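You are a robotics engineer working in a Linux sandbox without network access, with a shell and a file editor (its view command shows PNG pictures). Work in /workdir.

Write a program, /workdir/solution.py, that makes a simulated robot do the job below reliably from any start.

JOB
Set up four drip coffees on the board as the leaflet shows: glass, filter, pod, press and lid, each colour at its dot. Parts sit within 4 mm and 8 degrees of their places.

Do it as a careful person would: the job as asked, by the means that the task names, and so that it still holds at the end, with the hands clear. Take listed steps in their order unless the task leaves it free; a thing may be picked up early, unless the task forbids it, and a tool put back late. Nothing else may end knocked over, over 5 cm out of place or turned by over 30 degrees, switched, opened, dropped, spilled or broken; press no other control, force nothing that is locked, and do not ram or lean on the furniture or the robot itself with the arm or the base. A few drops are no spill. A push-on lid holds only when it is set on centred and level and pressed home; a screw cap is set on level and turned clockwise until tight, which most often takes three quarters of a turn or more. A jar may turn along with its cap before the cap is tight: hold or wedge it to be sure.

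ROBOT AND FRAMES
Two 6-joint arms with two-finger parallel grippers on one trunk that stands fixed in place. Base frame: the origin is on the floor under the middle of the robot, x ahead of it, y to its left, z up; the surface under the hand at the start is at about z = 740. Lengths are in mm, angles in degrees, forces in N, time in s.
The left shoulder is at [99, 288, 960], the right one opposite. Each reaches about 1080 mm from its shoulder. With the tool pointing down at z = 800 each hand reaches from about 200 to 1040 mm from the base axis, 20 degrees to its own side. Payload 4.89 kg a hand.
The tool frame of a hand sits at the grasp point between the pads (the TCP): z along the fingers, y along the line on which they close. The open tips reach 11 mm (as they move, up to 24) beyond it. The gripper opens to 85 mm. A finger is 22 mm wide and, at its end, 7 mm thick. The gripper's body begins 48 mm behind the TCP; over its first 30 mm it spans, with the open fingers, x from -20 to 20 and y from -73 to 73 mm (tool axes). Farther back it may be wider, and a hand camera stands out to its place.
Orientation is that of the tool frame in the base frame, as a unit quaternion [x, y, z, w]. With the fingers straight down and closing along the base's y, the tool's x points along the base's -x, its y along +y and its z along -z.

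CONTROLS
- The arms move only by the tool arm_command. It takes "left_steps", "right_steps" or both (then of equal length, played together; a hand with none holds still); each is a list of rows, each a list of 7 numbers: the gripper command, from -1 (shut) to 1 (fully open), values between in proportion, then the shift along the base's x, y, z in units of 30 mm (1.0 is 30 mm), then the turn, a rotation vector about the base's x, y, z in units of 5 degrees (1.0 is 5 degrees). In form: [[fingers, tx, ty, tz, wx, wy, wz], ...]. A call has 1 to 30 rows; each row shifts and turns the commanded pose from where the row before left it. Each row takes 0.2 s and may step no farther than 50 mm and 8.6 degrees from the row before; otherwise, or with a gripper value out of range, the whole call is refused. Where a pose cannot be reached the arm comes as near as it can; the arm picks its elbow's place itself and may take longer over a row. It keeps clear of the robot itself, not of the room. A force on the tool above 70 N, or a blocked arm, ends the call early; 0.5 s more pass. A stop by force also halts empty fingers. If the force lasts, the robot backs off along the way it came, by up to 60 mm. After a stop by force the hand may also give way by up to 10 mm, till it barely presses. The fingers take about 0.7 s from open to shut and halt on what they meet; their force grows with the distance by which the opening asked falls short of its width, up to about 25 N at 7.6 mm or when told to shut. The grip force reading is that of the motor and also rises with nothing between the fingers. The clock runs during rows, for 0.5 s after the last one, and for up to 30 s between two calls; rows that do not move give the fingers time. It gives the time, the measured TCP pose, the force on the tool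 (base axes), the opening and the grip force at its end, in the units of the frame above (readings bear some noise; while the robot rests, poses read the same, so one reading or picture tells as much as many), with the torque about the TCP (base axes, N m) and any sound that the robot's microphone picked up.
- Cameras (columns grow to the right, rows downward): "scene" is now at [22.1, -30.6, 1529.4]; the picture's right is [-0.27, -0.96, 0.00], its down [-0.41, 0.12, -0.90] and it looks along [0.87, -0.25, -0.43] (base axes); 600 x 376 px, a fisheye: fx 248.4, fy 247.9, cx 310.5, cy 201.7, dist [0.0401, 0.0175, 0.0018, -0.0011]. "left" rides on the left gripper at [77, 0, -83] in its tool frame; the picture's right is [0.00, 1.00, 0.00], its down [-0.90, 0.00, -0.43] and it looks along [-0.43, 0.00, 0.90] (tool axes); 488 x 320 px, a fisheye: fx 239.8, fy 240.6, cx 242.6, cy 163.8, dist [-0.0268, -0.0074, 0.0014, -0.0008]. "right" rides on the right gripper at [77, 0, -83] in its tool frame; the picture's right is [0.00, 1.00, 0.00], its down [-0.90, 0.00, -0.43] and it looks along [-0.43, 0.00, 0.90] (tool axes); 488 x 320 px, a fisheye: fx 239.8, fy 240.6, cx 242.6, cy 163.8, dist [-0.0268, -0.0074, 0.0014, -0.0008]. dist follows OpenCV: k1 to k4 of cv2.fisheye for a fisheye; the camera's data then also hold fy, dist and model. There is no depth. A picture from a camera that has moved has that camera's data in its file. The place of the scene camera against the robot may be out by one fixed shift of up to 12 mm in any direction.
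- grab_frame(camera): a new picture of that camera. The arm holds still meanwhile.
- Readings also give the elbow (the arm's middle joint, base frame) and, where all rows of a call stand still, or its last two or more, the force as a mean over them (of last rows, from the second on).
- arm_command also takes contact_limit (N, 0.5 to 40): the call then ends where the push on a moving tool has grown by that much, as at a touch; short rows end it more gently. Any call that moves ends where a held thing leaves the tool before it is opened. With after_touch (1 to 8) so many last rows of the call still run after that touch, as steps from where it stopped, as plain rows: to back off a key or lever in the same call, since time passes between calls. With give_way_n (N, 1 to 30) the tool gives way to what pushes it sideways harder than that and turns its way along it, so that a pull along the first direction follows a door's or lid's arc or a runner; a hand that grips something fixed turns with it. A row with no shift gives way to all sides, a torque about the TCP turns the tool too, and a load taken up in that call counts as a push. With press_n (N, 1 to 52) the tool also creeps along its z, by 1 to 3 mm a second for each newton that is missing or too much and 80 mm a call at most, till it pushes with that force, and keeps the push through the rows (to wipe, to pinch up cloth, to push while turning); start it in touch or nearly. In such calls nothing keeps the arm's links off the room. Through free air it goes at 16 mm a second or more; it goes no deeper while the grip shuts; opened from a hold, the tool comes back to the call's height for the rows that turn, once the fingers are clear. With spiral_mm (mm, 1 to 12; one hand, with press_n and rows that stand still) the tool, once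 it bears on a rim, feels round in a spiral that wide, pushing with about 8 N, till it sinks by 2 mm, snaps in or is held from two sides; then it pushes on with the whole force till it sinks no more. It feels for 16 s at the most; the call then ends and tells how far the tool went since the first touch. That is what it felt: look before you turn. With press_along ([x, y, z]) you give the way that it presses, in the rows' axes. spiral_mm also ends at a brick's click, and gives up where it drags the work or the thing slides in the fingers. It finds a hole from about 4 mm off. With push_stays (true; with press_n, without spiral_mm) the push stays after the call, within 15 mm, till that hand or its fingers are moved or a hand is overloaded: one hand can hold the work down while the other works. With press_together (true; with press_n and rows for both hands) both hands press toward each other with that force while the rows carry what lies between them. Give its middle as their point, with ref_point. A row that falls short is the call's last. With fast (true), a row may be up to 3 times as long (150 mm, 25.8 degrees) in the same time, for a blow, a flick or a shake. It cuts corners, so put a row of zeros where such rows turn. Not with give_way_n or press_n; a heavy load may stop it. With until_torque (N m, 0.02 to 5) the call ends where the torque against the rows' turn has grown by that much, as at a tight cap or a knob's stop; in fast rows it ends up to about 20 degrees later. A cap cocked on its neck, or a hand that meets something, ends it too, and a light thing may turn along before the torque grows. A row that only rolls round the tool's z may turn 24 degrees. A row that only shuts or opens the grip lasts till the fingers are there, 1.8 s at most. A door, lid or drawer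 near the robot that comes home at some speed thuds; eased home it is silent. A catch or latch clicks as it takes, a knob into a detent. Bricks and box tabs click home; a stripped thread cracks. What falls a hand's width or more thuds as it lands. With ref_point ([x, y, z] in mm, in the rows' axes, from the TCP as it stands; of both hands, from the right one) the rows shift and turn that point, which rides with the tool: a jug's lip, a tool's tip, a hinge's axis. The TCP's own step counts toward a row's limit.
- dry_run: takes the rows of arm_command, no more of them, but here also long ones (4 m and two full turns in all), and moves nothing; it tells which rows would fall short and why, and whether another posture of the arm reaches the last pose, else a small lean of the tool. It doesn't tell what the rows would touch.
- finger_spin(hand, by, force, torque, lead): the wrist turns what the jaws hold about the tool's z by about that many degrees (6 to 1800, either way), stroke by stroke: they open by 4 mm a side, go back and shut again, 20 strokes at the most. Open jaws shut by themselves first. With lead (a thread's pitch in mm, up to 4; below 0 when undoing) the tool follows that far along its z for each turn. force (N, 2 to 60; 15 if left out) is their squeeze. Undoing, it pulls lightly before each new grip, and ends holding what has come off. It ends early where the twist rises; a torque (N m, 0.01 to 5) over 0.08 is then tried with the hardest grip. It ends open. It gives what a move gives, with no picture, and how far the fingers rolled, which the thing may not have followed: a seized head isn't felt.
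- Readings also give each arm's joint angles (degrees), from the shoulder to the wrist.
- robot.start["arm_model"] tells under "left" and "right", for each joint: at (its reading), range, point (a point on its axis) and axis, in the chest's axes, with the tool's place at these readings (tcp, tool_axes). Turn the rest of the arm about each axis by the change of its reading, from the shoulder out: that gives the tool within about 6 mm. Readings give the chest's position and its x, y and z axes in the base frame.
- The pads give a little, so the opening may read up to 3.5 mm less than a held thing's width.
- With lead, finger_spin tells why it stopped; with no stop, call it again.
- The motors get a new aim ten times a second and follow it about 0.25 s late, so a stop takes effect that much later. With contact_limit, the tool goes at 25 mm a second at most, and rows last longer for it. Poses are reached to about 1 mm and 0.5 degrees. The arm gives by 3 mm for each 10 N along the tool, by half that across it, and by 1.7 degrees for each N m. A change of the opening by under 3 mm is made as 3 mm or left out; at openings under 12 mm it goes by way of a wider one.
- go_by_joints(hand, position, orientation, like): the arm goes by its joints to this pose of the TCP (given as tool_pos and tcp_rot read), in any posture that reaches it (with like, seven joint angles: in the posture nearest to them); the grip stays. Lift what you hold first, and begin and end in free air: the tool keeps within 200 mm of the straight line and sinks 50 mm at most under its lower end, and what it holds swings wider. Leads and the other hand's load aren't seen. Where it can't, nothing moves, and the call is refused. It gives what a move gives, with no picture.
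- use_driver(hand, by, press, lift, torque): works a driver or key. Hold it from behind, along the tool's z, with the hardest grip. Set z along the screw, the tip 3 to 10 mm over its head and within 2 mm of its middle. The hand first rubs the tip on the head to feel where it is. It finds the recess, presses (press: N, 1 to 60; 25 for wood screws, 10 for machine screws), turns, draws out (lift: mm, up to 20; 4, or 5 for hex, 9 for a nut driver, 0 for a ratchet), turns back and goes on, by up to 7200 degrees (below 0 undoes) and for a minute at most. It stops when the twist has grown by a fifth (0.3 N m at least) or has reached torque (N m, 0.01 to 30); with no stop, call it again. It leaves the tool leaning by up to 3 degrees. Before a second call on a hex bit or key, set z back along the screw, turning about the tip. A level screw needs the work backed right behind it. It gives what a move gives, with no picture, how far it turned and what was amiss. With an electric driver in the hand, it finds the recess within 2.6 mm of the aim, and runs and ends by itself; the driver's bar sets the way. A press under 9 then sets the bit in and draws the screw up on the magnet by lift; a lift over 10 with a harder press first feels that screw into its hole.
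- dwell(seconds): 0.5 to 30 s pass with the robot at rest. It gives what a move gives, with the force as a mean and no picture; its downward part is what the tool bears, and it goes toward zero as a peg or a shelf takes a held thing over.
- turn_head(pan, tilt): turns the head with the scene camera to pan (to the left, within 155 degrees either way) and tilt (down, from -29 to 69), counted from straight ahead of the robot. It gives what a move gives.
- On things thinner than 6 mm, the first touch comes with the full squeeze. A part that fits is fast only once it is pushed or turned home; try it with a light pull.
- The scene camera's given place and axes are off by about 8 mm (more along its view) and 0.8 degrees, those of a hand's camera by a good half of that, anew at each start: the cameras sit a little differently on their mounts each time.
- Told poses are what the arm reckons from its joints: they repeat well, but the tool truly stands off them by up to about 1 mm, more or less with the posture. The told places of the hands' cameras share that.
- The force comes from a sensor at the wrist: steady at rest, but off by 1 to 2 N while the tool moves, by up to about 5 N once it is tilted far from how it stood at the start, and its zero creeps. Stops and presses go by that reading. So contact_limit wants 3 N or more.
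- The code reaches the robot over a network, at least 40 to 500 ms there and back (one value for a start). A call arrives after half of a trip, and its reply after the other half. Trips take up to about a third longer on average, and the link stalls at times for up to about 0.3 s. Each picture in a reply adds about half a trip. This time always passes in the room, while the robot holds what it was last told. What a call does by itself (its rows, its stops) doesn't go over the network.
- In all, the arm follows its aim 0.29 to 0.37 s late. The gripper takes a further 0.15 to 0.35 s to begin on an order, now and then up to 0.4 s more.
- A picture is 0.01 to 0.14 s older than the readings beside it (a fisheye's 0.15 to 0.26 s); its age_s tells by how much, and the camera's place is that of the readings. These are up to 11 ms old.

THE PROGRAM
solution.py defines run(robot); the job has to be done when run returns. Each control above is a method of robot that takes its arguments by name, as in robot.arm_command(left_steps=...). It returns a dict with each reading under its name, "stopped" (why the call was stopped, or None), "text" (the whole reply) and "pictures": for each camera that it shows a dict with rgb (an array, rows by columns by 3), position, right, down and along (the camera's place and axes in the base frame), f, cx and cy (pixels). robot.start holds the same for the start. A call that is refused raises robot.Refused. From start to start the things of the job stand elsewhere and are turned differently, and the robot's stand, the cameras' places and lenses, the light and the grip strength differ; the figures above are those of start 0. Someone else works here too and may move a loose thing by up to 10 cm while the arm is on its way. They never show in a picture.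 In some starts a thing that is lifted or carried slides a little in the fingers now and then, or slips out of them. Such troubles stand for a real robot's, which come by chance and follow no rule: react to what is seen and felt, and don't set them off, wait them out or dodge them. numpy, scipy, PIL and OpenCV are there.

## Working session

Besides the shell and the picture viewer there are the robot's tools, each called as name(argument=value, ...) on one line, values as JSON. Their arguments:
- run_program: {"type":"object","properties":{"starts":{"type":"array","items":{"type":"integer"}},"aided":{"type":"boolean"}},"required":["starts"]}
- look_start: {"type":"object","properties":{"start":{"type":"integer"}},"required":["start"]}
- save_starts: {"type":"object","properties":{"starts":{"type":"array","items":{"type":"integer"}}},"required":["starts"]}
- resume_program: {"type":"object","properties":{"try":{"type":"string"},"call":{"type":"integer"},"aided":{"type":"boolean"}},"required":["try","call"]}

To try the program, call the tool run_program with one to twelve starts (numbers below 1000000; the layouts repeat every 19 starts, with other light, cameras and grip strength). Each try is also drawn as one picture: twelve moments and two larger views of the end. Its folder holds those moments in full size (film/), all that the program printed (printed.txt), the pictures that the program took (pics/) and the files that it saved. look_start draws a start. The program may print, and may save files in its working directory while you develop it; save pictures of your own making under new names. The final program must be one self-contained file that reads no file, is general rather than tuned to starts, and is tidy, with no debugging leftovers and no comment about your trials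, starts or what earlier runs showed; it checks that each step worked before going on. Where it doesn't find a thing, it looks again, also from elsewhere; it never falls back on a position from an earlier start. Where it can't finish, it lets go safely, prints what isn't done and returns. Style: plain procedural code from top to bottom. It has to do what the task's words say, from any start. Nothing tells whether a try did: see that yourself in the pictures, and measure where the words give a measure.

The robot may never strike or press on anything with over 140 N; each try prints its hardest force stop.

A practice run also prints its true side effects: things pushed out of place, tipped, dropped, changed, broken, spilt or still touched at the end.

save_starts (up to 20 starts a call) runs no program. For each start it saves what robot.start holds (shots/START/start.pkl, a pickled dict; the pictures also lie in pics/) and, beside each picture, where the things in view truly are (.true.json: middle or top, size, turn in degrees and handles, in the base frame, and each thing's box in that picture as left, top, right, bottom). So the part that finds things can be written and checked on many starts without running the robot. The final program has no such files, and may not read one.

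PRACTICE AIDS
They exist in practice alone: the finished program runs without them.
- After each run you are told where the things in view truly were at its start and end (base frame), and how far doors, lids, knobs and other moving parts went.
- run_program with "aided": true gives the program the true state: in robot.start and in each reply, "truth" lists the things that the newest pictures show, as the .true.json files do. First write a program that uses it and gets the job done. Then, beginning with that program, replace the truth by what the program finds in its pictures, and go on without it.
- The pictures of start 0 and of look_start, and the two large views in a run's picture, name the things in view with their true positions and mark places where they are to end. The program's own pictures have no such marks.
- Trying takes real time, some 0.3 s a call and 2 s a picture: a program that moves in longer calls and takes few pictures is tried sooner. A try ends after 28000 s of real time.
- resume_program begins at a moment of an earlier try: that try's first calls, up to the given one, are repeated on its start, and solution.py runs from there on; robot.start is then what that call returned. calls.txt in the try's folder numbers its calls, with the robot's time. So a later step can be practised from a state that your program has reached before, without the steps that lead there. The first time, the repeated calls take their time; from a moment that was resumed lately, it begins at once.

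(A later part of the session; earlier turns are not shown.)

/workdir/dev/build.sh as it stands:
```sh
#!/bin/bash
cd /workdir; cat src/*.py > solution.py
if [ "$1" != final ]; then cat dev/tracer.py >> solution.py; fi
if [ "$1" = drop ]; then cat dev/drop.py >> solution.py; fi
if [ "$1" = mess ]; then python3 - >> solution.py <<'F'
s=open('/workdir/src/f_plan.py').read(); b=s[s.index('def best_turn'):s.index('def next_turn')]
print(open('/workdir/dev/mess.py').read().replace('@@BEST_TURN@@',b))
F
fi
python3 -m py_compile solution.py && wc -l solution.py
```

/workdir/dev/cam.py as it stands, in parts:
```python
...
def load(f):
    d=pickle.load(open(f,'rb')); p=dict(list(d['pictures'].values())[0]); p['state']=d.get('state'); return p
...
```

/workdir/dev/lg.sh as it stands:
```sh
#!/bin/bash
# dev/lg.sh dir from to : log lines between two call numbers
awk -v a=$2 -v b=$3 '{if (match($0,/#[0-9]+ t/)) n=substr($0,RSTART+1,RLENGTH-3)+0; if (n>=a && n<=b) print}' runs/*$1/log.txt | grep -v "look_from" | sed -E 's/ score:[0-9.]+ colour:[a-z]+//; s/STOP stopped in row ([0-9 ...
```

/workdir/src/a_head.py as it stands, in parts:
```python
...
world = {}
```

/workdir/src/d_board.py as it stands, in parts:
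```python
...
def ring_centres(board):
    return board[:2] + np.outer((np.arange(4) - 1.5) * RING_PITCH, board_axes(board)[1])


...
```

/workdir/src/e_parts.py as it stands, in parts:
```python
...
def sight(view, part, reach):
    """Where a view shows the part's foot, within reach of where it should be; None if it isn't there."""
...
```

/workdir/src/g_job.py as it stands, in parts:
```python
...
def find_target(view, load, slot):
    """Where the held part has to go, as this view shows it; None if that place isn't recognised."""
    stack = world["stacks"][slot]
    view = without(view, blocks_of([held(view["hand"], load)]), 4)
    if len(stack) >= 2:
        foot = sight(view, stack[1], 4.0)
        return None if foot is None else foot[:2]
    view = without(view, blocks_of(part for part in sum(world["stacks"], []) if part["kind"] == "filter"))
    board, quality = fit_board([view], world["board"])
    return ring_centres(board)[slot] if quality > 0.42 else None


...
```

run_program(starts=[137,138,139,140,141,142,143,144,145,146,147,148], aided=true)

```text
start 137: the program ran to its end; ended at 763 s after 423 calls; force stops 0; side effects: none; picture: runs/013_start137/film.png
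truly, at the start (base frame, mm): coffee glass middle [895.0, 238.0, 783.0], turned -54.0 degrees; drip filter middle [586.0, -298.0, 771.0], turned 4.0 degrees; coffee pod middle [494.0, 463.0, 749.0], turned -129.0 degrees; filter press middle [480.0, 55.0, 756.0], turned -76.0 degrees; filter lid middle [545.0, -508.0, 754.0], turned 42.0 degrees; coffee glass middle [836.0, -193.0, 783.0], turned -99.0 degrees; drip filter middle [675.0, 287.0, 771.0], turned -163.0 degrees; coffee pod middle [536.0, 326.0, 749.0], turned -1.0 degrees; filter press middle [534.0, -26.0, 756.0], turned -70.0 degrees; filter lid middle [481.0, -312.0, 754.0], turned 76.0 degrees; coffee glass middle [829.0, 435.0, 783.0], turned 80.0 degrees; drip filter middle [654.0, -436.0, 771.0], turned -18.0 degrees; coffee pod middle [491.0, 252.0, 749.0], turned -101.0 degrees; filter press middle [514.0, -120.0, 756.0], turned -87.0 degrees; filter lid middle [829.0, 127.0, 754.0], turned 91.0 degrees; coffee glass middle [816.0, -367.0, 783.0], turned 13.0 degrees
truly, at the end (base frame, mm): coffee glass middle [652.0, 49.0, 801.0], turned -69.0 degrees; drip filter middle [654.0, 147.0, 867.0], turned 41.0 degrees; filter lid middle [654.0, 146.0, 906.0], turned 102.0 degrees; coffee glass middle [653.0, -50.0, 801.0], turned -69.0 degrees; drip filter middle [652.0, 49.0, 867.0], turned 168.0 degrees; filter lid middle [653.0, 49.0, 906.0], turned 105.0 degrees; coffee glass middle [653.0, 147.0, 801.0], turned 35.0 degrees; drip filter middle [654.0, -50.0, 867.0], turned 27.0 degrees; filter lid middle [653.0, -50.0, 906.0], turned 76.0 degrees; coffee glass middle [653.0, -147.0, 801.0], turned 35.0 degrees; drip filter middle [653.0, -147.0, 867.0], turned -36.0 degrees; filter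 lid middle [652.0, -147.0, 906.0], turned 51.0 degrees

start 138: the program ran to its end; ended at 724 s after 423 calls; force stops 0; side effects: none; picture: runs/013_start138/film.png
truly, at the start (base frame, mm): coffee glass middle [798.0, 138.0, 783.0], turned 82.0 degrees; drip filter middle [633.0, -422.0, 771.0], turned -107.0 degrees; coffee pod middle [610.0, 396.0, 749.0], turned -57.0 degrees; filter press middle [488.0, -36.0, 756.0], turned -104.0 degrees; filter lid middle [479.0, -497.0, 754.0], turned -85.0 degrees; coffee glass middle [831.0, -364.0, 783.0], turned -11.0 degrees; drip filter middle [664.0, 194.0, 771.0], turned -69.0 degrees; coffee pod middle [550.0, 280.0, 749.0], turned -22.0 degrees; filter press middle [472.0, -122.0, 756.0], turned -94.0 degrees; filter lid middle [503.0, -387.0, 754.0], turned -39.0 degrees; coffee glass middle [927.0, 285.0, 783.0], turned -149.0 degrees; drip filter middle [727.0, -615.0, 771.0], turned 165.0 degrees; coffee pod middle [485.0, 139.0, 749.0], turned -72.0 degrees; filter press middle [519.0, -200.0, 756.0], turned 113.0 degrees; filter lid middle [801.0, 8.0, 754.0], turned -87.0 degrees; coffee glass middle [970.0, -466.0, 783.0], turned -58.0 degrees
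truly, at the end (base frame, mm): coffee glass middle [653.0, 46.0, 801.0], turned 60.0 degrees; drip filter middle [653.0, 47.0, 867.0], turned -63.0 degrees; filter lid middle [653.0, 46.0, 906.0], turned -25.0 degrees; coffee glass middle [653.0, -246.0, 801.0], turned 27.0 degrees; drip filter middle [653.0, -53.0, 867.0], turned -91.0 degrees; filter lid middle [654.0, -53.0, 906.0], turned -1.0 degrees; coffee glass middle [654.0, -52.0, 801.0], turned -180.0 degrees; drip filter middle [653.0, -149.0, 867.0], turned -135.0 degrees; filter lid middle [652.0, -149.0, 906.0], turned -80.0 degrees; coffee glass middle [653.0, -149.0, 801.0], turned -36.0 degrees; drip filter middle [652.0, -247.0, 867.0], turned -39.0 degrees; filter lid middle [653.0, -247.0, 906.0], turned -72.0 degrees

start 139: the program ran to its end; ended at 824 s after 462 calls; force stops 0; side effects: none; picture: runs/013_start139/film.png
truly, at the start (base frame, mm): coffee glass middle [766.0, 181.0, 783.0], turned 178.0 degrees; drip filter middle [710.0, -413.0, 771.0], turned 172.0 degrees; coffee pod middle [511.0, 380.0, 749.0], turned -89.0 degrees; filter press middle [500.0, 11.0, 756.0], turned -5.0 degrees; filter lid middle [601.0, -369.0, 754.0], turned -20.0 degrees; coffee glass middle [799.0, -296.0, 783.0], turned -30.0 degrees; drip filter middle [621.0, 224.0, 771.0], turned -92.0 degrees; coffee pod middle [496.0, 263.0, 749.0], turned -118.0 degrees; filter press middle [490.0, -81.0, 756.0], turned 17.0 degrees; filter lid middle [504.0, -390.0, 754.0], turned -91.0 degrees; coffee glass middle [841.0, 265.0, 783.0], turned -77.0 degrees; drip filter middle [663.0, -553.0, 771.0], turned -81.0 degrees; coffee pod middle [535.0, 168.0, 749.0], turned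 -86.0 degrees; filter press middle [510.0, -158.0, 756.0], turned -86.0 degrees; filter lid middle [790.0, 47.0, 754.0], turned 113.0 degrees; coffee glass middle [927.0, -401.0, 783.0], turned -145.0 degrees
truly, at the end (base frame, mm): coffee glass middle [652.0, -1.0, 801.0], turned 148.0 degrees; drip filter middle [653.0, 97.0, 867.0], turned -148.0 degrees; filter lid middle [654.0, 97.0, 906.0], turned 18.0 degrees; coffee glass middle [652.0, -196.0, 801.0], turned 0.0 degrees; drip filter middle [651.0, -1.0, 867.0], turned -114.0 degrees; filter lid middle [651.0, 0.0, 906.0], turned -54.0 degrees; coffee glass middle [652.0, 97.0, 801.0], turned -92.0 degrees; drip filter middle [654.0, -98.0, 867.0], turned -28.0 degrees; filter lid middle [653.0, -98.0, 906.0], turned 128.0 degrees; coffee glass middle [653.0, -98.0, 801.0], turned -116.0 degrees; drip filter middle [652.0, -196.0, 867.0], turned -167.0 degrees; filter lid middle [652.0, -196.0, 906.0], turned -31.0 degrees

start 140: the program ran to its end; ended at 765 s after 422 calls; force stops 0; side effects: none; picture: runs/013_start140/film.png
truly, at the start (base frame, mm): coffee glass middle [783.0, 125.0, 783.0], turned 146.0 degrees; drip filter middle [693.0, -325.0, 771.0], turned -93.0 degrees; coffee pod middle [506.0, 391.0, 749.0], turned 160.0 degrees; filter press middle [510.0, 3.0, 756.0], turned -101.0 degrees; filter lid middle [482.0, -426.0, 754.0], turned -159.0 degrees; coffee glass middle [793.0, -289.0, 783.0], turned 151.0 degrees; drip filter middle [730.0, 232.0, 771.0], turned -97.0 degrees; coffee pod middle [486.0, 299.0, 749.0], turned -68.0 degrees; filter press middle [528.0, -84.0, 756.0], turned 44.0 degrees; filter lid middle [494.0, -325.0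, 754.0], turned -94.0 degrees; coffee glass middle [728.0, 442.0, 783.0], turned -152.0 degrees; drip filter middle [673.0, -475.0, 771.0], turned -108.0 degrees; coffee pod middle [505.0, 164.0, 749.0], turned 28.0 degrees; filter press middle [496.0, -168.0, 756.0], turned -94.0 degrees; filter lid middle [808.0, -31.0, 754.0], turned 118.0 degrees; coffee glass middle [780.0, -543.0, 783.0], turned -154.0 degrees
truly, at the end (base frame, mm): coffee glass middle [653.0, -1.0, 801.0], turned 123.0 degrees; drip filter middle [653.0, 97.0, 867.0], turned -63.0 degrees; filter lid middle [654.0, 97.0, 906.0], turned -107.0 degrees; coffee glass middle [653.0, -98.0, 801.0], turned -171.0 degrees; drip filter middle [652.0, -1.0, 867.0], turned -120.0 degrees; filter lid middle [652.0, -1.0, 906.0], turned -64.0 degrees; coffee glass middle [652.0, 96.0, 801.0], turned 178.0 degrees; drip filter middle [654.0, -99.0, 867.0], turned -63.0 degrees; filter lid middle [654.0, -99.0, 906.0], turned 118.0 degrees; coffee glass middle [653.0, -197.0, 801.0], turned -123.0 degrees; drip filter middle [653.0, -197.0, 867.0], turned -140.0 degrees; filter lid middle [653.0, -196.0, 906.0], turned 82.0 degrees

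start 141: the program ran to its end; ended at 715 s after 438 calls; force stops 0; side effects: none; picture: runs/013_start141/film.png
truly, at the start (base frame, mm): coffee glass middle [811.0, 174.0, 783.0], turned 116.0 degrees; drip filter middle [661.0, -272.0, 771.0], turned -7.0 degrees; coffee pod middle [505.0, 441.0, 749.0], turned -73.0 degrees; filter press middle [503.0, 76.0, 756.0], turned -74.0 degrees; filter lid middle [507.0, -408.0, 754.0], turned -96.0 degrees; coffee glass middle [786.0, -288.0, 783.0], turned 114.0 degrees; drip filter middle [627.0, 272.0, 771.0], turned -81.0 degrees; coffee pod middle [525.0, 321.0, 749.0], turned 129.0 degrees; filter press middle [495.0, -19.0, 756.0], turned 65.0 degrees; filter lid middle [512.0, -304.0, 754.0], turned -72.0 degrees; coffee glass middle [799.0, 342.0, 783.0], turned -11.0 degrees; drip filter middle [648.0, -402.0, 771.0], turned 19.0 degrees; coffee pod middle [526.0, 243.0, 749.0], turned -92.0 degrees; filter press middle [532.0, -117.0, 756.0], turned -96.0 degrees; filter lid middle [795.0, -25.0, 754.0], turned 153.0 degrees; coffee glass middle [800.0, -419.0, 783.0], turned 175.0 degrees
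truly, at the end (base frame, mm): coffee glass middle [652.0, 49.0, 801.0], turned 87.0 degrees; drip filter middle [653.0, 149.0, 867.0], turned 58.0 degrees; filter lid middle [653.0, 149.0, 906.0], turned -44.0 degrees; coffee glass middle [652.0, -48.0, 801.0], turned 152.0 degrees; drip filter middle [652.0, 50.0, 867.0], turned -96.0 degrees; filter lid middle [652.0, 50.0, 906.0], turned -43.0 degrees; coffee glass middle [653.0, 148.0, 801.0], turned -37.0 degrees; drip filter middle [652.0, -47.0, 867.0], turned 63.0 degrees; filter lid middle [652.0, -48.0, 906.0], turned 146.0 degrees; coffee glass middle [653.0, -146.0, 801.0], turned -163.0 degrees; drip filter middle [653.0, -146.0, 867.0], turned -54.0 degrees; filter lid middle [652.0, -146.0, 906.0], turned -37.0 degrees

start 142: the program ran to its end; ended at 759 s after 424 calls; force stops 0; side effects: none; picture: runs/013_start142/film.png
truly, at the start (base frame, mm): coffee glass middle [903.0, 148.0, 783.0], turned 36.0 degrees; drip filter middle [744.0, -356.0, 771.0], turned 91.0 degrees; coffee pod middle [638.0, 426.0, 749.0], turned 22.0 degrees; filter press middle [613.0, 14.0, 756.0], turned 134.0 degrees; filter lid middle [727.0, -456.0, 754.0], turned -124.0 degrees; coffee glass middle [913.0, -300.0, 783.0], turned -33.0 degrees; drip filter middle [765.0, 285.0, 771.0], turned -53.0 degrees; coffee pod middle [639.0, 301.0, 749.0], turned 1.0 degrees; filter press middle [639.0, -153.0, 756.0], turned -92.0 degrees; filter lid middle [627.0, -362.0, 754.0], turned -89.0 degrees; coffee glass middle [912.0, 362.0, 783.0], turned -48.0 degrees; drip filter middle [601.0, -562.0, 771.0], turned -71.0 degrees; coffee pod middle [607.0, 232.0, 749.0], turned -170.0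 degrees; filter press middle [560.0, -150.0, 756.0], turned 17.0 degrees; filter lid middle [889.0, 22.0, 754.0], turned 144.0 degrees; coffee glass middle [845.0, -397.0, 783.0], turned -16.0 degrees
truly, at the end (base frame, mm): coffee glass middle [753.0, -2.0, 801.0], turned 22.0 degrees; drip filter middle [754.0, 98.0, 867.0], turned 129.0 degrees; filter lid middle [753.0, 97.0, 906.0], turned -78.0 degrees; coffee glass middle [753.0, -99.0, 801.0], turned -3.0 degrees; drip filter middle [753.0, -1.0, 867.0], turned -82.0 degrees; filter lid middle [753.0, -1.0, 906.0], turned -59.0 degrees; coffee glass middle [752.0, 97.0, 801.0], turned -86.0 degrees; drip filter middle [753.0, -99.0, 867.0], turned -11.0 degrees; filter lid middle [752.0, -99.0, 906.0], turned 174.0 degrees; coffee glass middle [753.0, -197.0, 801.0], turned 29.0 degrees; drip filter middle [754.0, -198.0, 867.0], turned 57.0 degrees; filter lid middle [755.0, -198.0, 906.0], turned 91.0 degrees

start 143: the program ran to its end; ended at 784 s after 440 calls; force stops 0; side effects: none; picture: runs/013_start143/film.png
truly, at the start (base frame, mm): coffee glass middle [883.0, 281.0, 783.0], turned 170.0 degrees; drip filter middle [726.0, -243.0, 771.0], turned -180.0 degrees; coffee pod middle [644.0, 460.0, 749.0], turned 53.0 degrees; filter press middle [617.0, 107.0, 756.0], turned -166.0 degrees; filter lid middle [615.0, -358.0, 754.0], turned -83.0 degrees; coffee glass middle [863.0, -178.0, 783.0], turned 55.0 degrees; drip filter middle [783.0, 368.0, 771.0], turned 173.0 degrees; coffee pod middle [557.0, 398.0, 749.0], turned -166.0 degrees; filter press middle [587.0, 31.0, 756.0], turned -102.0 degrees; filter lid middle [614.0, -263.0, 754.0],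 turned -103.0 degrees; coffee glass middle [969.0, 448.0, 783.0], turned 165.0 degrees; drip filter middle [773.0, -357.0, 771.0], turned -59.0 degrees; coffee pod middle [618.0, 318.0, 749.0], turned 173.0 degrees; filter press middle [623.0, -61.0, 756.0], turned 18.0 degrees; filter lid middle [892.0, 123.0, 754.0], turned -92.0 degrees; coffee glass middle [900.0, -289.0, 783.0], turned 142.0 degrees
truly, at the end (base frame, mm): coffee glass middle [754.0, 98.0, 801.0], turned 133.0 degrees; drip filter middle [754.0, 197.0, 867.0], turned -143.0 degrees; filter lid middle [754.0, 198.0, 906.0], turned -38.0 degrees; coffee glass middle [752.0, 2.0, 801.0], turned 85.0 degrees; drip filter middle [754.0, 98.0, 867.0], turned 136.0 degrees; filter lid middle [754.0, 98.0, 906.0], turned -72.0 degrees; coffee glass middle [754.0, 196.0, 801.0], turned 147.0 degrees; drip filter middle [753.0, 1.0, 867.0], turned -21.0 degrees; filter lid middle [753.0, 0.0, 906.0], turned -55.0 degrees; coffee glass middle [753.0, -98.0, 801.0], turned 158.0 degrees; drip filter middle [754.0, -99.0, 867.0], turned 159.0 degrees; filter lid middle [754.0, -100.0, 906.0], turned 91.0 degrees

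start 144: the program ran to its end; ended at 770 s after 458 calls; force stops 0; side effects: none; picture: runs/013_start144/film.png
truly, at the start (base frame, mm): coffee glass middle [769.0, 114.0, 783.0], turned 22.0 degrees; drip filter middle [571.0, -391.0, 771.0], turned -83.0 degrees; coffee pod middle [617.0, 431.0, 749.0], turned -55.0 degrees; filter press middle [475.0, -29.0, 756.0], turned 84.0 degrees; filter lid middle [537.0, -512.0, 754.0], turned -4.0 degrees; coffee glass middle [841.0, -287.0, 783.0], turned 86.0 degrees; drip filter middle [606.0, 175.0, 771.0], turned -91.0 degrees; coffee pod middle [572.0, 318.0, 749.0], turned -30.0 degrees; filter press middle [467.0, -140.0, 756.0], turned -93.0 degrees; filter lid middle [476.0, -380.0, 754.0], turned 174.0 degrees; coffee glass middle [745.0, 406.0, 783.0], turned 44.0 degrees; drip filter middle [690.0, -393.0, 771.0], turned -87.0 degrees; coffee pod middle [488.0, 242.0, 749.0], turned 167.0 degrees; filter press middle [486.0, -216.0, 756.0], turned -142.0 degrees; filter lid middle [785.0, -20.0, 754.0], turned 86.0 degrees; coffee glass middle [861.0, -465.0, 783.0], turned 124.0 degrees
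truly, at the end (base frame, mm): coffee glass middle [652.0, -52.0, 801.0], turned -1.0 degrees; drip filter middle [653.0, 46.0, 867.0], turned -38.0 degrees; filter lid middle [653.0, 47.0, 906.0], turned 56.0 degrees; coffee glass middle [652.0, -148.0, 801.0], turned 124.0 degrees; drip filter middle [653.0, -53.0, 867.0], turned -98.0 degrees; filter lid middle [654.0, -52.0, 906.0], turned -149.0 degrees; coffee glass middle [652.0, 46.0, 801.0], turned 14.0 degrees; drip filter middle [652.0, -147.0, 867.0], turned -50.0 degrees; filter lid middle [653.0, -147.0, 906.0], turned 56.0 degrees; coffee glass middle [652.0, -246.0, 801.0], turned 139.0 degrees; drip filter middle [653.0, -246.0, 867.0], turned -52.0 degrees; filter lid middle [654.0, -246.0, 906.0], turned -141.0 degrees

start 145: the program ran to its end; ended at 795 s after 420 calls; force stops 0; side effects: none; picture: runs/013_start145/film.png
truly, at the start (base frame, mm): coffee glass middle [833.0, 244.0, 783.0], turned 162.0 degrees; drip filter middle [687.0, -274.0, 771.0], turned -81.0 degrees; coffee pod middle [516.0, 409.0, 749.0], turned -1.0 degrees; filter press middle [505.0, 49.0, 756.0], turned -67.0 degrees; filter lid middle [546.0, -529.0, 754.0], turned 6.0 degrees; coffee glass middle [811.0, -262.0, 783.0], turned -66.0 degrees; drip filter middle [702.0, 307.0, 771.0], turned -89.0 degrees; coffee pod middle [584.0, 317.0, 749.0], turned 147.0 degrees; filter press middle [520.0, -40.0, 756.0], turned -27.0 degrees; filter lid middle [566.0, -277.0, 754.0], turned 41.0 degrees; coffee glass middle [875.0, 336.0, 783.0], turned -173.0 degrees; drip filter middle [624.0, -383.0, 771.0], turned -96.0 degrees; coffee pod middle [500.0, 273.0, 749.0], turned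 -97.0 degrees; filter press middle [469.0, -127.0, 756.0], turned -83.0 degrees; filter lid middle [784.0, 43.0, 754.0], turned -32.0 degrees; coffee glass middle [746.0, -486.0, 783.0], turned 143.0 degrees
truly, at the end (base frame, mm): coffee glass middle [653.0, 48.0, 801.0], turned 117.0 degrees; drip filter middle [653.0, 147.0, 867.0], turned -43.0 degrees; filter lid middle [653.0, 146.0, 906.0], turned 73.0 degrees; coffee glass middle [653.0, -49.0, 801.0], turned -28.0 degrees; drip filter middle [653.0, 48.0, 867.0], turned -120.0 degrees; filter lid middle [654.0, 48.0, 906.0], turned 69.0 degrees; coffee glass middle [653.0, 147.0, 801.0], turned 149.0 degrees; drip filter middle [654.0, -49.0, 867.0], turned -59.0 degrees; filter lid middle [654.0, -48.0, 906.0], turned -25.0 degrees; coffee glass middle [654.0, -147.0, 801.0], turned 173.0 degrees; drip filter middle [653.0, -148.0, 867.0], turned -4.0 degrees; filter lid middle [653.0, -148.0, 906.0], turned -29.0 degrees

start 146: the program ran to its end; ended at 839 s after 459 calls; force stops 0; side effects: none; picture: runs/013_start146/film.png
truly, at the start (base frame, mm): coffee glass middle [776.0, 351.0, 783.0], turned -12.0 degrees; drip filter middle [614.0, -252.0, 771.0], turned -62.0 degrees; coffee pod middle [475.0, 439.0, 749.0], turned -105.0 degrees; filter press middle [507.0, 88.0, 756.0], turned -84.0 degrees; filter lid middle [515.0, -367.0, 754.0], turned -169.0 degrees; coffee glass middle [831.0, -232.0, 783.0], turned -155.0 degrees; drip filter middle [653.0, 353.0, 771.0], turned -100.0 degrees; coffee pod middle [555.0, 369.0, 749.0], turned -96.0 degrees; filter press middle [516.0, 16.0, 756.0], turned -86.0 degrees; filter lid middle [492.0, -274.0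, 754.0], turned -64.0 degrees; coffee glass middle [866.0, 415.0, 783.0], turned 115.0 degrees; drip filter middle [691.0, -394.0, 771.0], turned -140.0 degrees; coffee pod middle [486.0, 270.0, 749.0], turned -128.0 degrees; filter press middle [479.0, -86.0, 756.0], turned -88.0 degrees; filter lid middle [791.0, 109.0, 754.0], turned -2.0 degrees; coffee glass middle [828.0, -331.0, 783.0], turned -25.0 degrees
truly, at the end (base frame, mm): coffee glass middle [653.0, 197.0, 801.0], turned -61.0 degrees; drip filter middle [653.0, 197.0, 867.0], turned -25.0 degrees; filter lid middle [653.0, 197.0, 906.0], turned -125.0 degrees; coffee glass middle [653.0, 1.0, 801.0], turned -155.0 degrees; drip filter middle [653.0, 99.0, 867.0], turned -137.0 degrees; filter lid middle [654.0, 99.0, 906.0], turned -30.0 degrees; coffee glass middle [653.0, 99.0, 801.0], turned 92.0 degrees; drip filter middle [654.0, 2.0, 867.0], turned -99.0 degrees; filter lid middle [653.0, 2.0, 906.0], turned -2.0 degrees; coffee glass middle [653.0, -97.0, 801.0], turned 12.0 degrees; drip filter middle [653.0, -97.0, 867.0], turned 144.0 degrees; filter lid middle [654.0, -97.0, 906.0], turned -172.0 degrees

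start 147: the program ran to its end; ended at 876 s after 459 calls; force stops 0; side effects: none; picture: runs/013_start147/film.png
truly, at the start (base frame, mm): coffee glass middle [778.0, 106.0, 783.0], turned -20.0 degrees; drip filter middle [609.0, -411.0, 771.0], turned -97.0 degrees; coffee pod middle [542.0, 324.0, 749.0], turned -80.0 degrees; filter press middle [503.0, -55.0, 756.0], turned 21.0 degrees; filter lid middle [547.0, -507.0, 754.0], turned -172.0 degrees; coffee glass middle [760.0, -392.0, 783.0], turned -101.0 degrees; drip filter middle [661.0, 180.0, 771.0], turned -107.0 degrees; coffee pod middle [565.0, 214.0, 749.0], turned 78.0 degrees; filter press middle [495.0, -128.0, 756.0], turned -90.0 degrees; filter lid middle [492.0, -409.0, 754.0], turned -76.0 degrees; coffee glass middle [910.0, 251.0, 783.0], turned -154.0 degrees; drip filter middle [699.0, -606.0, 771.0], turned -132.0 degrees; coffee pod middle [519.0, 112.0, 749.0], turned -98.0 degrees; filter press middle [520.0, -203.0, 756.0], turned 119.0 degrees; filter lid middle [770.0, -76.0, 754.0], turned -127.0 degrees; coffee glass middle [853.0, -555.0, 783.0], turned -35.0 degrees
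truly, at the end (base frame, mm): coffee glass middle [653.0, -51.0, 801.0], turned -42.0 degrees; drip filter middle [654.0, 47.0, 867.0], turned -52.0 degrees; filter lid middle [654.0, 47.0, 906.0], turned -119.0 degrees; coffee glass middle [652.0, -247.0, 801.0], turned -56.0 degrees; drip filter middle [653.0, -51.0, 867.0], turned -122.0 degrees; filter lid middle [653.0, -51.0, 906.0], turned -38.0 degrees; coffee glass middle [653.0, 47.0, 801.0], turned -169.0 degrees; drip filter middle [653.0, -149.0, 867.0], turned -72.0 degrees; filter lid middle [654.0, -148.0, 906.0], turned -60.0 degrees; coffee glass middle [654.0, -149.0, 801.0], turned -11.0 degrees; drip filter middle [653.0, -246.0, 867.0], turned 140.0 degrees; filter lid middle [654.0, -247.0, 906.0], turned -86.0 degrees

start 148: the program ran to its end; ended at 858 s after 508 calls; force stops 0; side effects: none; picture: runs/013_start148/film.png
truly, at the start (base frame, mm): coffee glass middle [813.0, 132.0, 783.0], turned 178.0 degrees; drip filter middle [674.0, -327.0, 771.0], turned -74.0 degrees; coffee pod middle [567.0, 379.0, 749.0], turned -21.0 degrees; filter press middle [518.0, 2.0, 756.0], turned -92.0 degrees; filter lid middle [560.0, -391.0, 754.0], turned -115.0 degrees; coffee glass middle [793.0, -300.0, 783.0], turned 19.0 degrees; drip filter middle [625.0, 223.0, 771.0], turned -80.0 degrees; coffee pod middle [510.0, 268.0, 749.0], turned -119.0 degrees; filter press middle [464.0, -93.0, 756.0], turned -97.0 degrees; filter lid middle [437.0, -315.0, 754.0], turned 27.0 degrees; coffee glass middle [782.0, 254.0, 783.0], turned -37.0 degrees; drip filter middle [676.0, -537.0, 771.0], turned -100.0 degrees; coffee pod middle [457.0, 185.0, 749.0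], turned -169.0 degrees; filter press middle [477.0, -172.0, 756.0], turned -83.0 degrees; filter lid middle [804.0, 1.0, 754.0], turned 51.0 degrees; coffee glass middle [908.0, -354.0, 783.0], turned -26.0 degrees
truly, at the end (base frame, mm): coffee glass middle [652.0, -2.0, 801.0], turned -79.0 degrees; drip filter middle [652.0, 98.0, 867.0], turned -29.0 degrees; filter lid middle [652.0, 99.0, 906.0], turned -71.0 degrees; coffee glass middle [652.0, -197.0, 801.0], turned 50.0 degrees; drip filter middle [653.0, -2.0, 867.0], turned -95.0 degrees; filter lid middle [653.0, -3.0, 906.0], turned 57.0 degrees; coffee glass middle [652.0, 97.0, 801.0], turned -52.0 degrees; drip filter middle [653.0, -98.0, 867.0], turned -48.0 degrees; filter lid middle [653.0, -97.0, 906.0], turned 8.0 degrees; coffee glass middle [652.0, -98.0, 801.0], turned -5.0 degrees; drip filter middle [652.0, -198.0, 867.0], turned -154.0 degrees; filter lid middle [652.0, -198.0, 906.0], turned 175.0 degrees
```

```bash
cd /workdir && python3 dev/summ.py runs/013_* | cut -c1-400; cat runs/013_*/printed.txt | sort | uniq -c | head
```

```text
013_start137 END clock 763 cpu 53 stacks [5, 5, 5, 5] lowers 20 | surv
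013_start138 END clock 724 cpu 52 stacks [5, 5, 5, 5] lowers 20 | surv
013_start139 END clock 824 cpu 73 stacks [5, 5, 5, 5] lowers 20 | 
  SLIP put pod #227, fail put pod #228, surv, ex#255:pod 0@502,266 s0.95, surv
013_start140 END clock 765 cpu 53 stacks [5, 5, 5, 5] lowers 20 | surv
013_start141 END clock 714 cpu 53 stacks [5, 5, 5, 5] lowers 22 | surv
013_start142 END clock 759 cpu 54 stacks [5, 5, 5, 5] lowers 20 | surv
013_start143 END clock 784 cpu 57 stacks [5, 5, 5, 5] lowers 21 | surv
013_start144 END clock 770 cpu 73 stacks [5, 5, 5, 5] lowers 20 | fail take pod #244, surv, ex#271:pod 0@507,131 s0.95, surv
013_start145 END clock 794 cpu 53 stacks [5, 5, 5, 5] lowers 20 | surv
013_start146 END clock 839 cpu 74 stacks [5, 5, 5, 5] lowers 20 | fail take pod #205, surv, ex#232:pod 0@583,294 s0.96, surv
013_start147 END clock 875 cpu 80 stacks [5, 5, 5, 5] lowers 20 | fail take glass #55, surv, ex#83:glass 0@897,-497 s0.65, insp, surv
013_start148 END clock 858 cpu 86 stacks [5, 5, 5, 5] lowers 23 | 
  SLIP put glass #61, fail put glass #62, surv, ex#90:lid 0@806,-19 s0.90, ex#99:glass 88@769,105 s0.62, T(glass -40>42 c32), ex#157:glass 0@779,93 s0.70, surv
```

View /workdir/runs/013_start148/film.png

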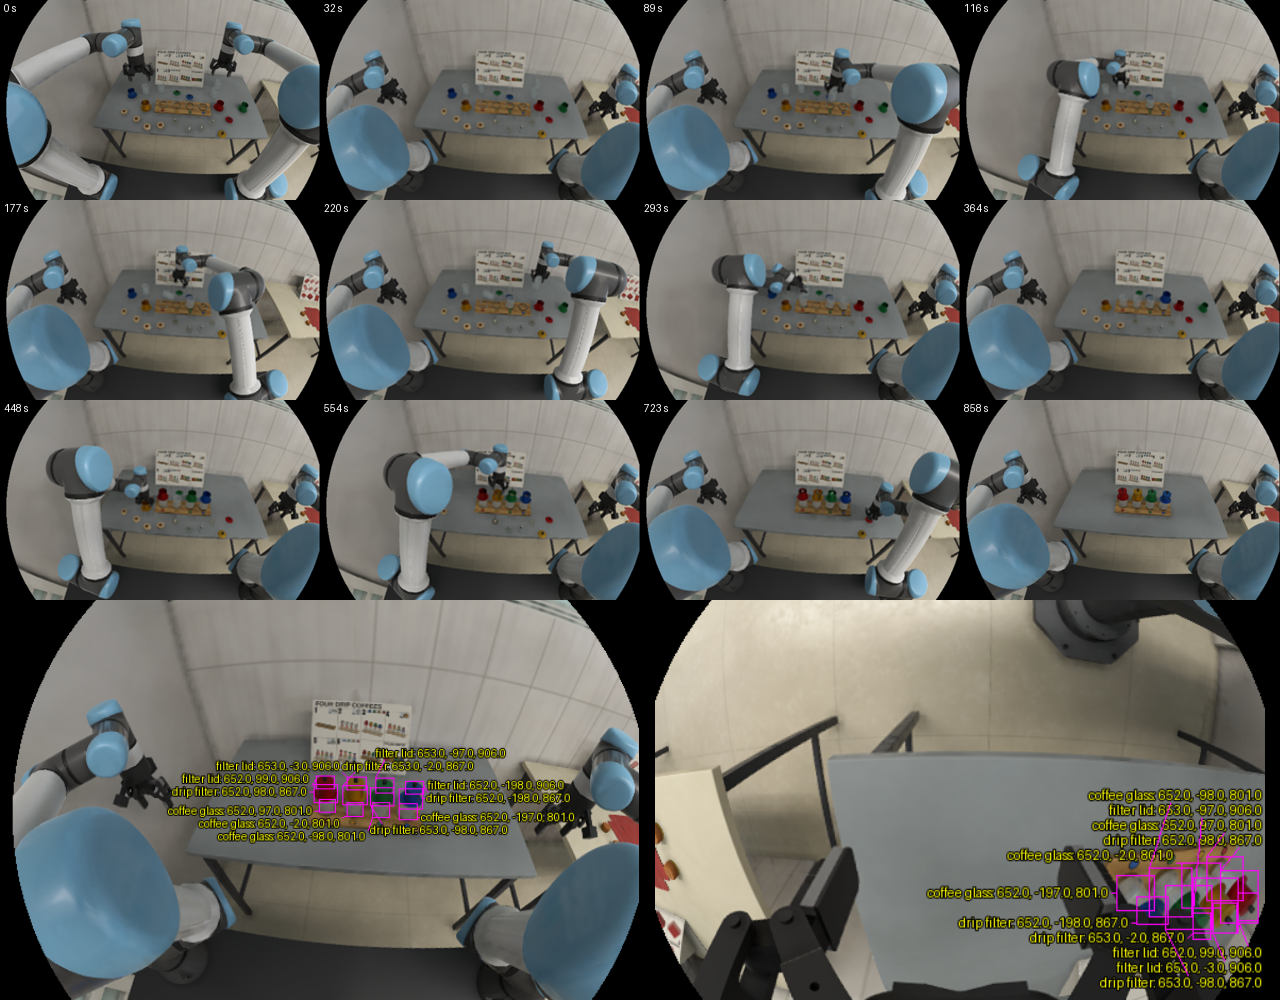

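```bash
cd /workdir && cat > dev/seat.py <<'E'
import sys,glob,pickle,numpy as np,collections
NM={'coffee glass':'glass','drip filter':'filter','coffee pod':'pod','filter press':'press','filter lid':'lid'}
Z={'glass':801,'filter':867,'pod':854,'press':880,'lid':906}
for d in sys.argv[1:]:
    last={}
    for f in sorted(glob.glob(d+'/v*.pkl')):
        D=pickle.load(open(f,'rb'))
        if 'board' not in D['world'] or not D['truth']: continue
        b=D['world']['board']; R=b[:2]+np.outer((np.arange(4)-1.5)*98,[-np.sin(b[2]),np.cos(b[2])])
        for t in D['truth']:
            k=NM[t['name']]; c=np.array(t['centre']); s=np.linalg.norm(R-c[:2],axis=1).argmin()
            if np.linalg.norm(R[s]-c[:2])<20 and abs(c[2]-Z[k])<15: last[k,s]=(np.linalg.norm(R[s]-c[:2]),c[2]-Z[k],t['tilt'])
    print(d[5:],' '.join('%s n%d xy%.1f dz%+.0f t%d'%(k,len(v),v[:,0].max(),v[abs(v[:,1]).argmax(),1],v[:,2].max()) for k in Z for v in [np.array([last[k,s] for s in range(4) if (k,s) in last])] if len(v)))
E
python3 dev/seat.py runs/013_*; grep -n "inspect" -A12 runs/013_start147/log.txt | grep -v "#" | cut -c1-220 | head -12; grep -n "inspect" -B6 runs/013_start147/log.txt | cut -c1-200 | head; grep -n " lower " runs/013_start14[13]/log.txt | awk '{print $1,$5,$(NF-5),$(NF-4),$(NF-3)}' | uniq -c -f1 -w12 | head -0; for s in 141 143; do awk '/> put/{n=0} / lower /{n++; if(n>1) print FILENAME, FNR, $4}' runs/013_start$s/log.txt; done
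```

```text
013_start137 glass n4 xy1.4 dz+0 t0 filter n3 xy1.4 dz+0 t0 pod n3 xy1.5 dz+0 t0 press n3 xy1.0 dz+0 t0 lid n3 xy1.0 dz+0 t0
013_start138 glass n4 xy1.6 dz+0 t0 filter n3 xy1.7 dz+0 t0 pod n3 xy1.7 dz+0 t0 press n3 xy1.6 dz+0 t0 lid n3 xy2.1 dz+0 t0
013_start139 glass n4 xy2.1 dz+0 t0 filter n3 xy2.3 dz+0 t0 pod n3 xy2.3 dz+0 t0 press n3 xy3.2 dz+0 t0 lid n3 xy2.9 dz+0 t0
013_start140 glass n4 xy2.3 dz+0 t0 filter n3 xy2.0 dz+0 t0 pod n3 xy2.2 dz+0 t0 press n3 xy1.0 dz+0 t0 lid n3 xy2.0 dz+0 t0
013_start141 glass n4 xy2.1 dz+0 t0 filter n3 xy2.8 dz+0 t0 pod n3 xy2.9 dz+0 t0 press n3 xy4.2 dz+0 t0 lid n3 xy2.4 dz+0 t0
013_start142 glass n4 xy1.5 dz+0 t0 filter n3 xy1.5 dz+0 t0 pod n3 xy2.0 dz+0 t0 press n3 xy2.1 dz+0 t0 lid n3 xy1.5 dz+0 t0
013_start143 glass n4 xy1.7 dz+0 t0 filter n4 xy1.9 dz+0 t0 pod n3 xy1.5 dz+0 t0 press n3 xy1.9 dz+0 t0 lid n3 xy1.9 dz+0 t0
013_start144 glass n4 xy1.6 dz+0 t0 filter n3 xy2.6 dz+0 t0 pod n3 xy2.6 dz+0 t0 press n3 xy2.5 dz+0 t0 lid n3 xy2.5 dz+0 t0
013_start145 glass n4 xy1.0 dz+0 t0 filter n3 xy1.0 dz+0 t0 pod n3 xy1.7 dz+0 t0 press n3 xy1.2 dz+0 t0 lid n3 xy1.6 dz+0 t0
013_start146 glass n4 xy0.9 dz+0 t0 filter n3 xy1.1 dz+0 t0 pod n3 xy1.3 dz+0 t0 press n3 xy1.1 dz+0 t0 lid n3 xy1.4 dz+0 t0
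013_start147 glass n4 xy1.7 dz+0 t0 filter n3 xy1.7 dz+0 t0 pod n3 xy2.1 dz+0 t0 press n3 xy2.1 dz+0 t0 lid n3 xy2.0 dz+0 t0
013_start148 glass n4 xy1.9 dz+0 t0 filter n3 xy2.2 dz+0 t0 pod n3 xy2.5 dz+0 t0 press n3 xy2.4 dz+0 t0 lid n3 xy2.9 dz+0 t0
523:> inspect ( 2)
525- look view327 look_closely glass[653, -51, 801] filter[653, -51, 867] pod[652, -51, 854] press[653, -51, 880] lid[770, -76, 754]
527- look view329 look_closely glass[653, -51, 801] filter[654, 47, 867] pod[653, 48, 854] press[654, 48, 880] filter[653, -51, 867] pod[652, -51, 854] press[653, -51, 880] glass[653, 47, 801]
528- fit_seat ((view327 view329) {kind:press colour:plain foot:[652.7,-51.7,863.1] axis:[0.000,0.000,1.000] score:0.65}) -> ([652.1,-51.6,863.1] [0.000,0.000,1.000] 0.80)
529:inspect  -> None
530-next_carry (press (0 1)) -> {cost:0.62 hand:right part:{kind:press colour:plain foot:[528.0,-310.0,740.0] axis:[0.000,0.000,1.000] score:0.67} slot:0 take:yl(-0,0.0) put:yl(-0,0.0)}
531-> take ( right {kind:press colour:plain foot:[528.0,-310.0,740.0] axis:[0.000,0.000,1.000] score:0.67} yl(-0,0.0) [-0.0,0.0,44.1] 11.90 40.00)
534- look view332 take 
535- sight (view332 {kind:press colour:plain foot:[528.0,-310.0,740.0] axis:[0.000,0.000,1.000] score:0.67} 7.00) -> [528.2,-309.8,740.0]
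538- look view335 take 
539- sight (view335 {kind:press colour:plain foot:[528.2,-309.8,740.0] axis:[0.000,0.000,1.000] score:0.67} 6.00) -> [527.5,-309.9,740.0]
541- holding ( right) -> True
517-   #322 t636 l n1 at[651.5,-51.7,906.0] o19.2 F[0.000,-0.800,0.300] 
518-   #323 t638 l n4 at[651.5,-51.5,975.8] o19.2 F[-0.200,-1.200,-0.200] 
519-   #324 t640 l n1 at[651.5,-51.5,975.7] o84.7 F[-0.200,-0.700,-0.100] 
520-put  -> {kind:press colour:plain foot:[652.7,-51.7,863.1] axis:[0.000,0.000,1.000] score:0.65}
521-look view325 carry_out glass[653, -51, 801] filter[653, -51, 867] pod[652, -51, 854] press[653, -51, 880]
522-sight (view325 {kind:press colour:plain foot:[652.7,-51.7,863.1] axis:[0.000,0.000,1.000] score:0.65} 6.00) -> [652.4,-52.0,863.1]
523:> inspect ( 2)
524-   #326 t642 l n2 at[707.2,-82.0,961.5] o84.7 F[0.300,-1.100,0.200] 
525- look view327 look_closely glass[653, -51, 801] filter[653, -51, 867] pod[652, -51, 854] press[653, -51, 880] lid[770, -76, 754]
526-   #328 t645 l n10 at[697.0,-6.1,961.6] o84.7 F[0.200,-0.900,0.400] 
runs/013_start141/log.txt 139 {kind:glass
runs/013_start141/log.txt 306 {kind:filter
runs/013_start143/log.txt 84 {kind:glass
```

```bash
cd /workdir && cat > dev/seat2.py <<'E'
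import sys,glob,pickle,numpy as np,collections
NM={'coffee glass':'glass','drip filter':'filter','coffee pod':'pod','filter press':'press','filter lid':'lid'}
Z={'glass':801,'filter':867,'pod':854,'press':880,'lid':906}
A=collections.defaultdict(list);Rel=collections.defaultdict(list);B=[]
for d in sys.argv[1:]:
    last={}
    for f in sorted(glob.glob(d+'/v*.pkl'))[-30:]:
        D=pickle.load(open(f,'rb'))
        if 'board' not in D['world'] or not D['truth']: continue
        b=D['world']['board']; b0=np.array([round((b[0]-3)/50)*50+3,round(b[1]/50)*50]); R=b0+np.outer((np.arange(4)-1.5)*98,[0,1])
        for t in D['truth']:
            k=NM[t['name']]; c=np.array(t['centre']); s=np.linalg.norm(R-c[:2],axis=1).argmin()
            if np.linalg.norm(R[s]-c[:2])<20 and abs(c[2]-Z[k])<15: last[k,s]=c[:2]-R[s]
    B.append([*(b[:2]-b0),np.degrees(b[2])])
    for (k,s),v in last.items():
        A[k].append(v)
        if np.linalg.norm(v)>2.9: print(d,k,s,v,[last.get((q,s)) for q in Z])
        if ('filter',s) in last: Rel[k].append(v-last['filter',s])
print('board',np.mean(B,0).round(2),np.std(B,0).round(2))
for k in Z:
    a=np.array(A[k]);r=np.array(Rel[k]);print(k,len(a),'abs mean',a.mean(0).round(2),'sd',a.std(0).round(2),'max %.1f'%np.linalg.norm(a,axis=1).max(),' rel sd',r.std(0).round(2),'max %.1f'%np.linalg.norm(r,axis=1).max())
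E
python3 dev/seat2.py runs/013_* runs/012_*; dev/lg.sh 013_start141 68 92 | cut -c1-170
```

```text
runs/013_start141 press 3 [0. 3.] [array([0., 1.]), array([0., 2.]), array([-1.,  2.]), array([0., 3.]), array([0., 2.])]
runs/013_start141 press 1 [-2.  3.] [array([-1.,  1.]), array([-1.,  2.]), array([-1.,  1.]), array([-2.,  3.]), array([-1.,  1.])]
board [ 0.24 -0.37 -0.02] [0.5  0.28 0.1 ]
glass 80 abs mean [-0.11 -0.08] sd [0.63 0.61] max 1.4  rel sd [0.68 0.65] max 2.2
filter 62 abs mean [ 0.27 -0.03] sd [0.72 0.88] max 2.2  rel sd [0. 0.] max 0.0
pod 60 abs mean [0.3  0.02] sd [0.92 1.1 ] max 2.8  rel sd [0.64 0.74] max 2.0
press 60 abs mean [0.73 0.1 ] sd [0.77 1.15] max 3.6  rel sd [0.59 0.72] max 2.0
lid 60 abs mean [0.45 0.07] sd [0.88 1.  ] max 2.2  rel sd [0.67 0.57] max 1.4
   #68 t128 r n4 at[651.8,-48.5,899.0] o74.3 F[-0.6,-0.1,-0.2] 
   #69 t130 r n1 at[651.8,-48.5,899.1] o85.1 F[-0.7,0.1,-0.2] 
put  -> {kind:glass colour:plain foot:[651.7,-48.0,758.1] axis:[0.0,0.0,1.0] score:0.61}
look view70 carry_out glass[652, -48, 801]
sight (view70 {kind:glass colour:plain foot:[651.7,-48.0,758.1] axis:[0.0,0.0,1.0] score:0.61} 6.00) -> [651.1,-48.4,758.1]
next_carry (glass (2 3)) -> {cost:1.03 hand:left part:{kind:glass colour:plain foot:[799.0,343.0,740.0] axis:[0.0,0.0,1.0] score:0.68} slot:3 take:yl(7,0.0) put:yl(-15,0.
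> take ( left {kind:glass colour:plain foot:[799.0,343.0,740.0] axis:[0.0,0.0,1.0] score:0.68} yl(7,0.0) [-0.0,-0.0,71.6] 59.20 82.00)
   #71 t133 r n13 at[379.9,-519.3,1039.6] o85.1 F[-0.1,0.3,0.2] 
   #72 t137 l n11 at[799.6,343.1,887.5] o82.4 F[-0.7,0.3,0.2] 
 look view73 take glass[799, 342, 783]
 sight (view73 {kind:glass colour:plain foot:[799.0,343.0,740.0] axis:[0.0,0.0,1.0] score:0.68} 7.00) -> [799.5,341.8,740.0]
   #74 t138 l n1 at[799.5,342.2,883.3] o82.4 F[-0.2,0.2,0.0] 
   #75 t142 l n15 at[799.7,342.0,812.3] o82.4 F[-0.1,0.5,0.2] G 
 look view76 take glass[799, 342, 783]
 sight (view76 {kind:glass colour:plain foot:[799.5,341.8,740.0] axis:[0.0,0.0,1.0] score:0.68} 6.00) -> [802.8,342.9,740.0]
   #77 t143 l n1 at[802.7,343.4,812.0] o82.4 F[-0.6,0.2,0.2] G 
 look view78 take glass[799, 342, 783]
 sight (view78 {kind:glass colour:plain foot:[802.8,342.9,740.0] axis:[0.0,0.0,1.0] score:0.68} 6.00) -> [803.2,343.3,740.0]
    #79 t146 l n1 at[802.7,343.5,812.3] o58.9 F[-0.4,0.0,0.0] 
 holding ( left) -> True
take  -> {kind:glass colour:plain foot:[-0.2,0.0,72.3] axis:[-0.004,-0.0,-1.0] score:0.68}
> put ( left {kind:glass colour:plain foot:[-0.2,0.0,72.3] axis:[-0.004,-0.0,-1.0] score:0.68} yl(-15,0.0) 3)
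   #80 t148 l n4 at[803.1,342.6,920.4] o58.9 F[-0.5,0.2,-1.4] 
   #81 t150 l n6 at[654.0,146.1,920.1] o58.9 F[0.0,0.3,-0.8] 
 look view82 put glass[650, 147, 890]
 check_load d[-3.8,1.0,3.2] axis[0.018,-0.0,1.0]
  fit_board ((view82) [653.8,-0.2,-0.0]) -> ([652.7,-1.0,0.0] 0.79)
 find_target (view82 {kind:glass colour:plain foot:[3.7,-0.0,69.1] axis:[-0.016,-0.0,-1.0] score:0.68} 3) -> [652.7,146.0]
    #83 t151 l n1 at[655.6,145.0,917.2] o58.9 F[-0.4,0.4,-1.6] 
    #84 t155 l n13 at[655.4,145.0,855.2] o58.9 F[-0.5,0.2,-1.1] G 
    #85 t156 l n1 at[655.6,144.8,852.6] o58.9 F[-0.3,0.0,-0.9] 
    #86 t159 l n16 at[656.0,144.9,831.1] o58.9 F[-0.1,0.2,0.7] G TOUCH
 lower ( left {kind:glass colour:plain foot:[3.7,-0.0,69.1] axis:[-0.016,-0.0,-1.0] score:0.68} yl(-15,0.9) [652.7,146.0] 785.00 753.10) -> True
    #87 t160 l n1 at[656.0,144.9,831.1] o58.9 F[-0.3,0.1,0.5] 
 holding ( left) -> True
   #88 t161 l n3 at[654.9,145.2,917.2] o58.9 F[-0.4,0.2,-1.3] 
   #89 t162 l n1 at[657.1,146.6,927.4] o58.9 F[-0.1,0.1,-1.5] 
 look view90 put glass[652, 148, 898]tilt1
 check_load d[-0.0,-0.1,-2.2] axis[0.018,-0.0,1.0]
  fit_board ((view90) [653.8,-0.2,-0.0]) -> ([653.3,-0.1,0.0] 0.80)
 find_target (view90 {kind:glass colour:plain foot:[3.7,-0.1,71.3] axis:[-0.016,-0.0,-1.0] score:0.68} 3) -> [653.2,146.9]
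    #91 t163 l n1 at[654.9,147.1,919.5] o58.9 F[-0.2,-0.1,-0.9] 
    #92 t167 l n13 at[655.2,146.9,856.4] o58.9 F[-0.5,0.3,-0.8] G 
```

```bash
cd /workdir && python3 - <<'E'
s=open('src/g_job.py').read()
a='''        return None if foot is None else foot[:2]
'''
b='''        return None if foot is None else 0.65 * foot[:2] + 0.35 * ring_centres(world["board"])[slot]
'''
assert s.count(a)==1
s=s.replace(a,b).replace('''    if len(stack) >= 2:
        foot = sight(''','''    if len(stack) >= 2:  # into the filter, on the side of its play that is nearer to the ring's middle
        foot = sight(''')
open('src/g_job.py','w').write(s)
E
cat dev/drop.py; for d in runs/009* runs/012* runs/013*; do grep -h -B14 "holding.*False" $d/log.txt | grep -E "> put|#" | awk -v d=$d '/> put/{k=$5; next} {l=l" | "$1" "$5$6" "$NF} END{if(k) print d,k,substr(l,1,420)}'; done | cut -c1-100 | head -0; python3 dev/summ.py runs/012_* | grep -c SLIP
```

```text
# ================= practice harness: lets go of parts in mid-air to practise the recovery
MOST_ROUNDS, MOST_SETBACKS = 150, 30
_put = put
_dr = {'rng': None, 'n': 0, 'done': set()}
def put(robot, hand, load, axes, slot):
    if _dr['rng'] is None: _dr['rng'] = np.random.default_rng(int(abs(world['board'][0] * 1000)))
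    rng = _dr['rng']; key = (load['kind'], slot)
    if key not in _dr['done'] and rng.random() < 0.42 and arms[hand]['at'][0] < 900:
        _dr['done'].add(key)
        point = np.append(ring_centres(world['board'])[slot], TABLE_Z + ENTRIES[load['kind']]) - axes @ load['foot']
        start, ax = arms[hand]['aim']
        share = rng.uniform(0.1, 0.6) if rng.random() < 0.25 else 0.0
        h = travel_height(hand, point, axes, load) if share else min(travel_height(hand, point, axes, load), start[2] + 110)
        at = np.append((start + share * (point - start))[:2], h)
        yaw = np.degrees(np.arctan2(-ax[0, 1], ax[1, 1])); lean = np.degrees(np.arcsin(-ax[2, 0]))
        for _ in range(30):
            to = tool_axes(yaw + rng.uniform(-70, 70), rng.choice([-1, 1]) * rng.uniform(25, 54))
            if abs(np.degrees(np.arcsin(-to[2, 0])) - lean) > 30 and hold_costs(hand, 85.0, at[None], to[None], obstacles(), 20.0)[0] < np.inf: break
        else: to = ax
        if move(robot, {hand: (within_reach(hand, np.append(start[:2], h), ax), ax)}) and move(robot, {hand: (within_reach(hand, at, to), to)}):
            set_fingers(robot, hand, 85.0)
            _log.write('DROP %s at %s\n' % (load['kind'], _fmt(at)))
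        holding(robot, hand)
        return None
    _dr['done'].add(key)
    return _put(robot, hand, load, axes, slot)
6
```

```bash
cd /workdir && sed -i 's/rng.random() < 0.42/rng.random() < 0.3/; s/if rng.random() < 0.25 else 0.0/if rng.random() < 0.5 else 0.0/; s/rng.uniform(0.1, 0.6)/rng.uniform(0.1, 0.8)/' dev/drop.py && dev/build.sh drop
```

```text
1646 solution.py
```

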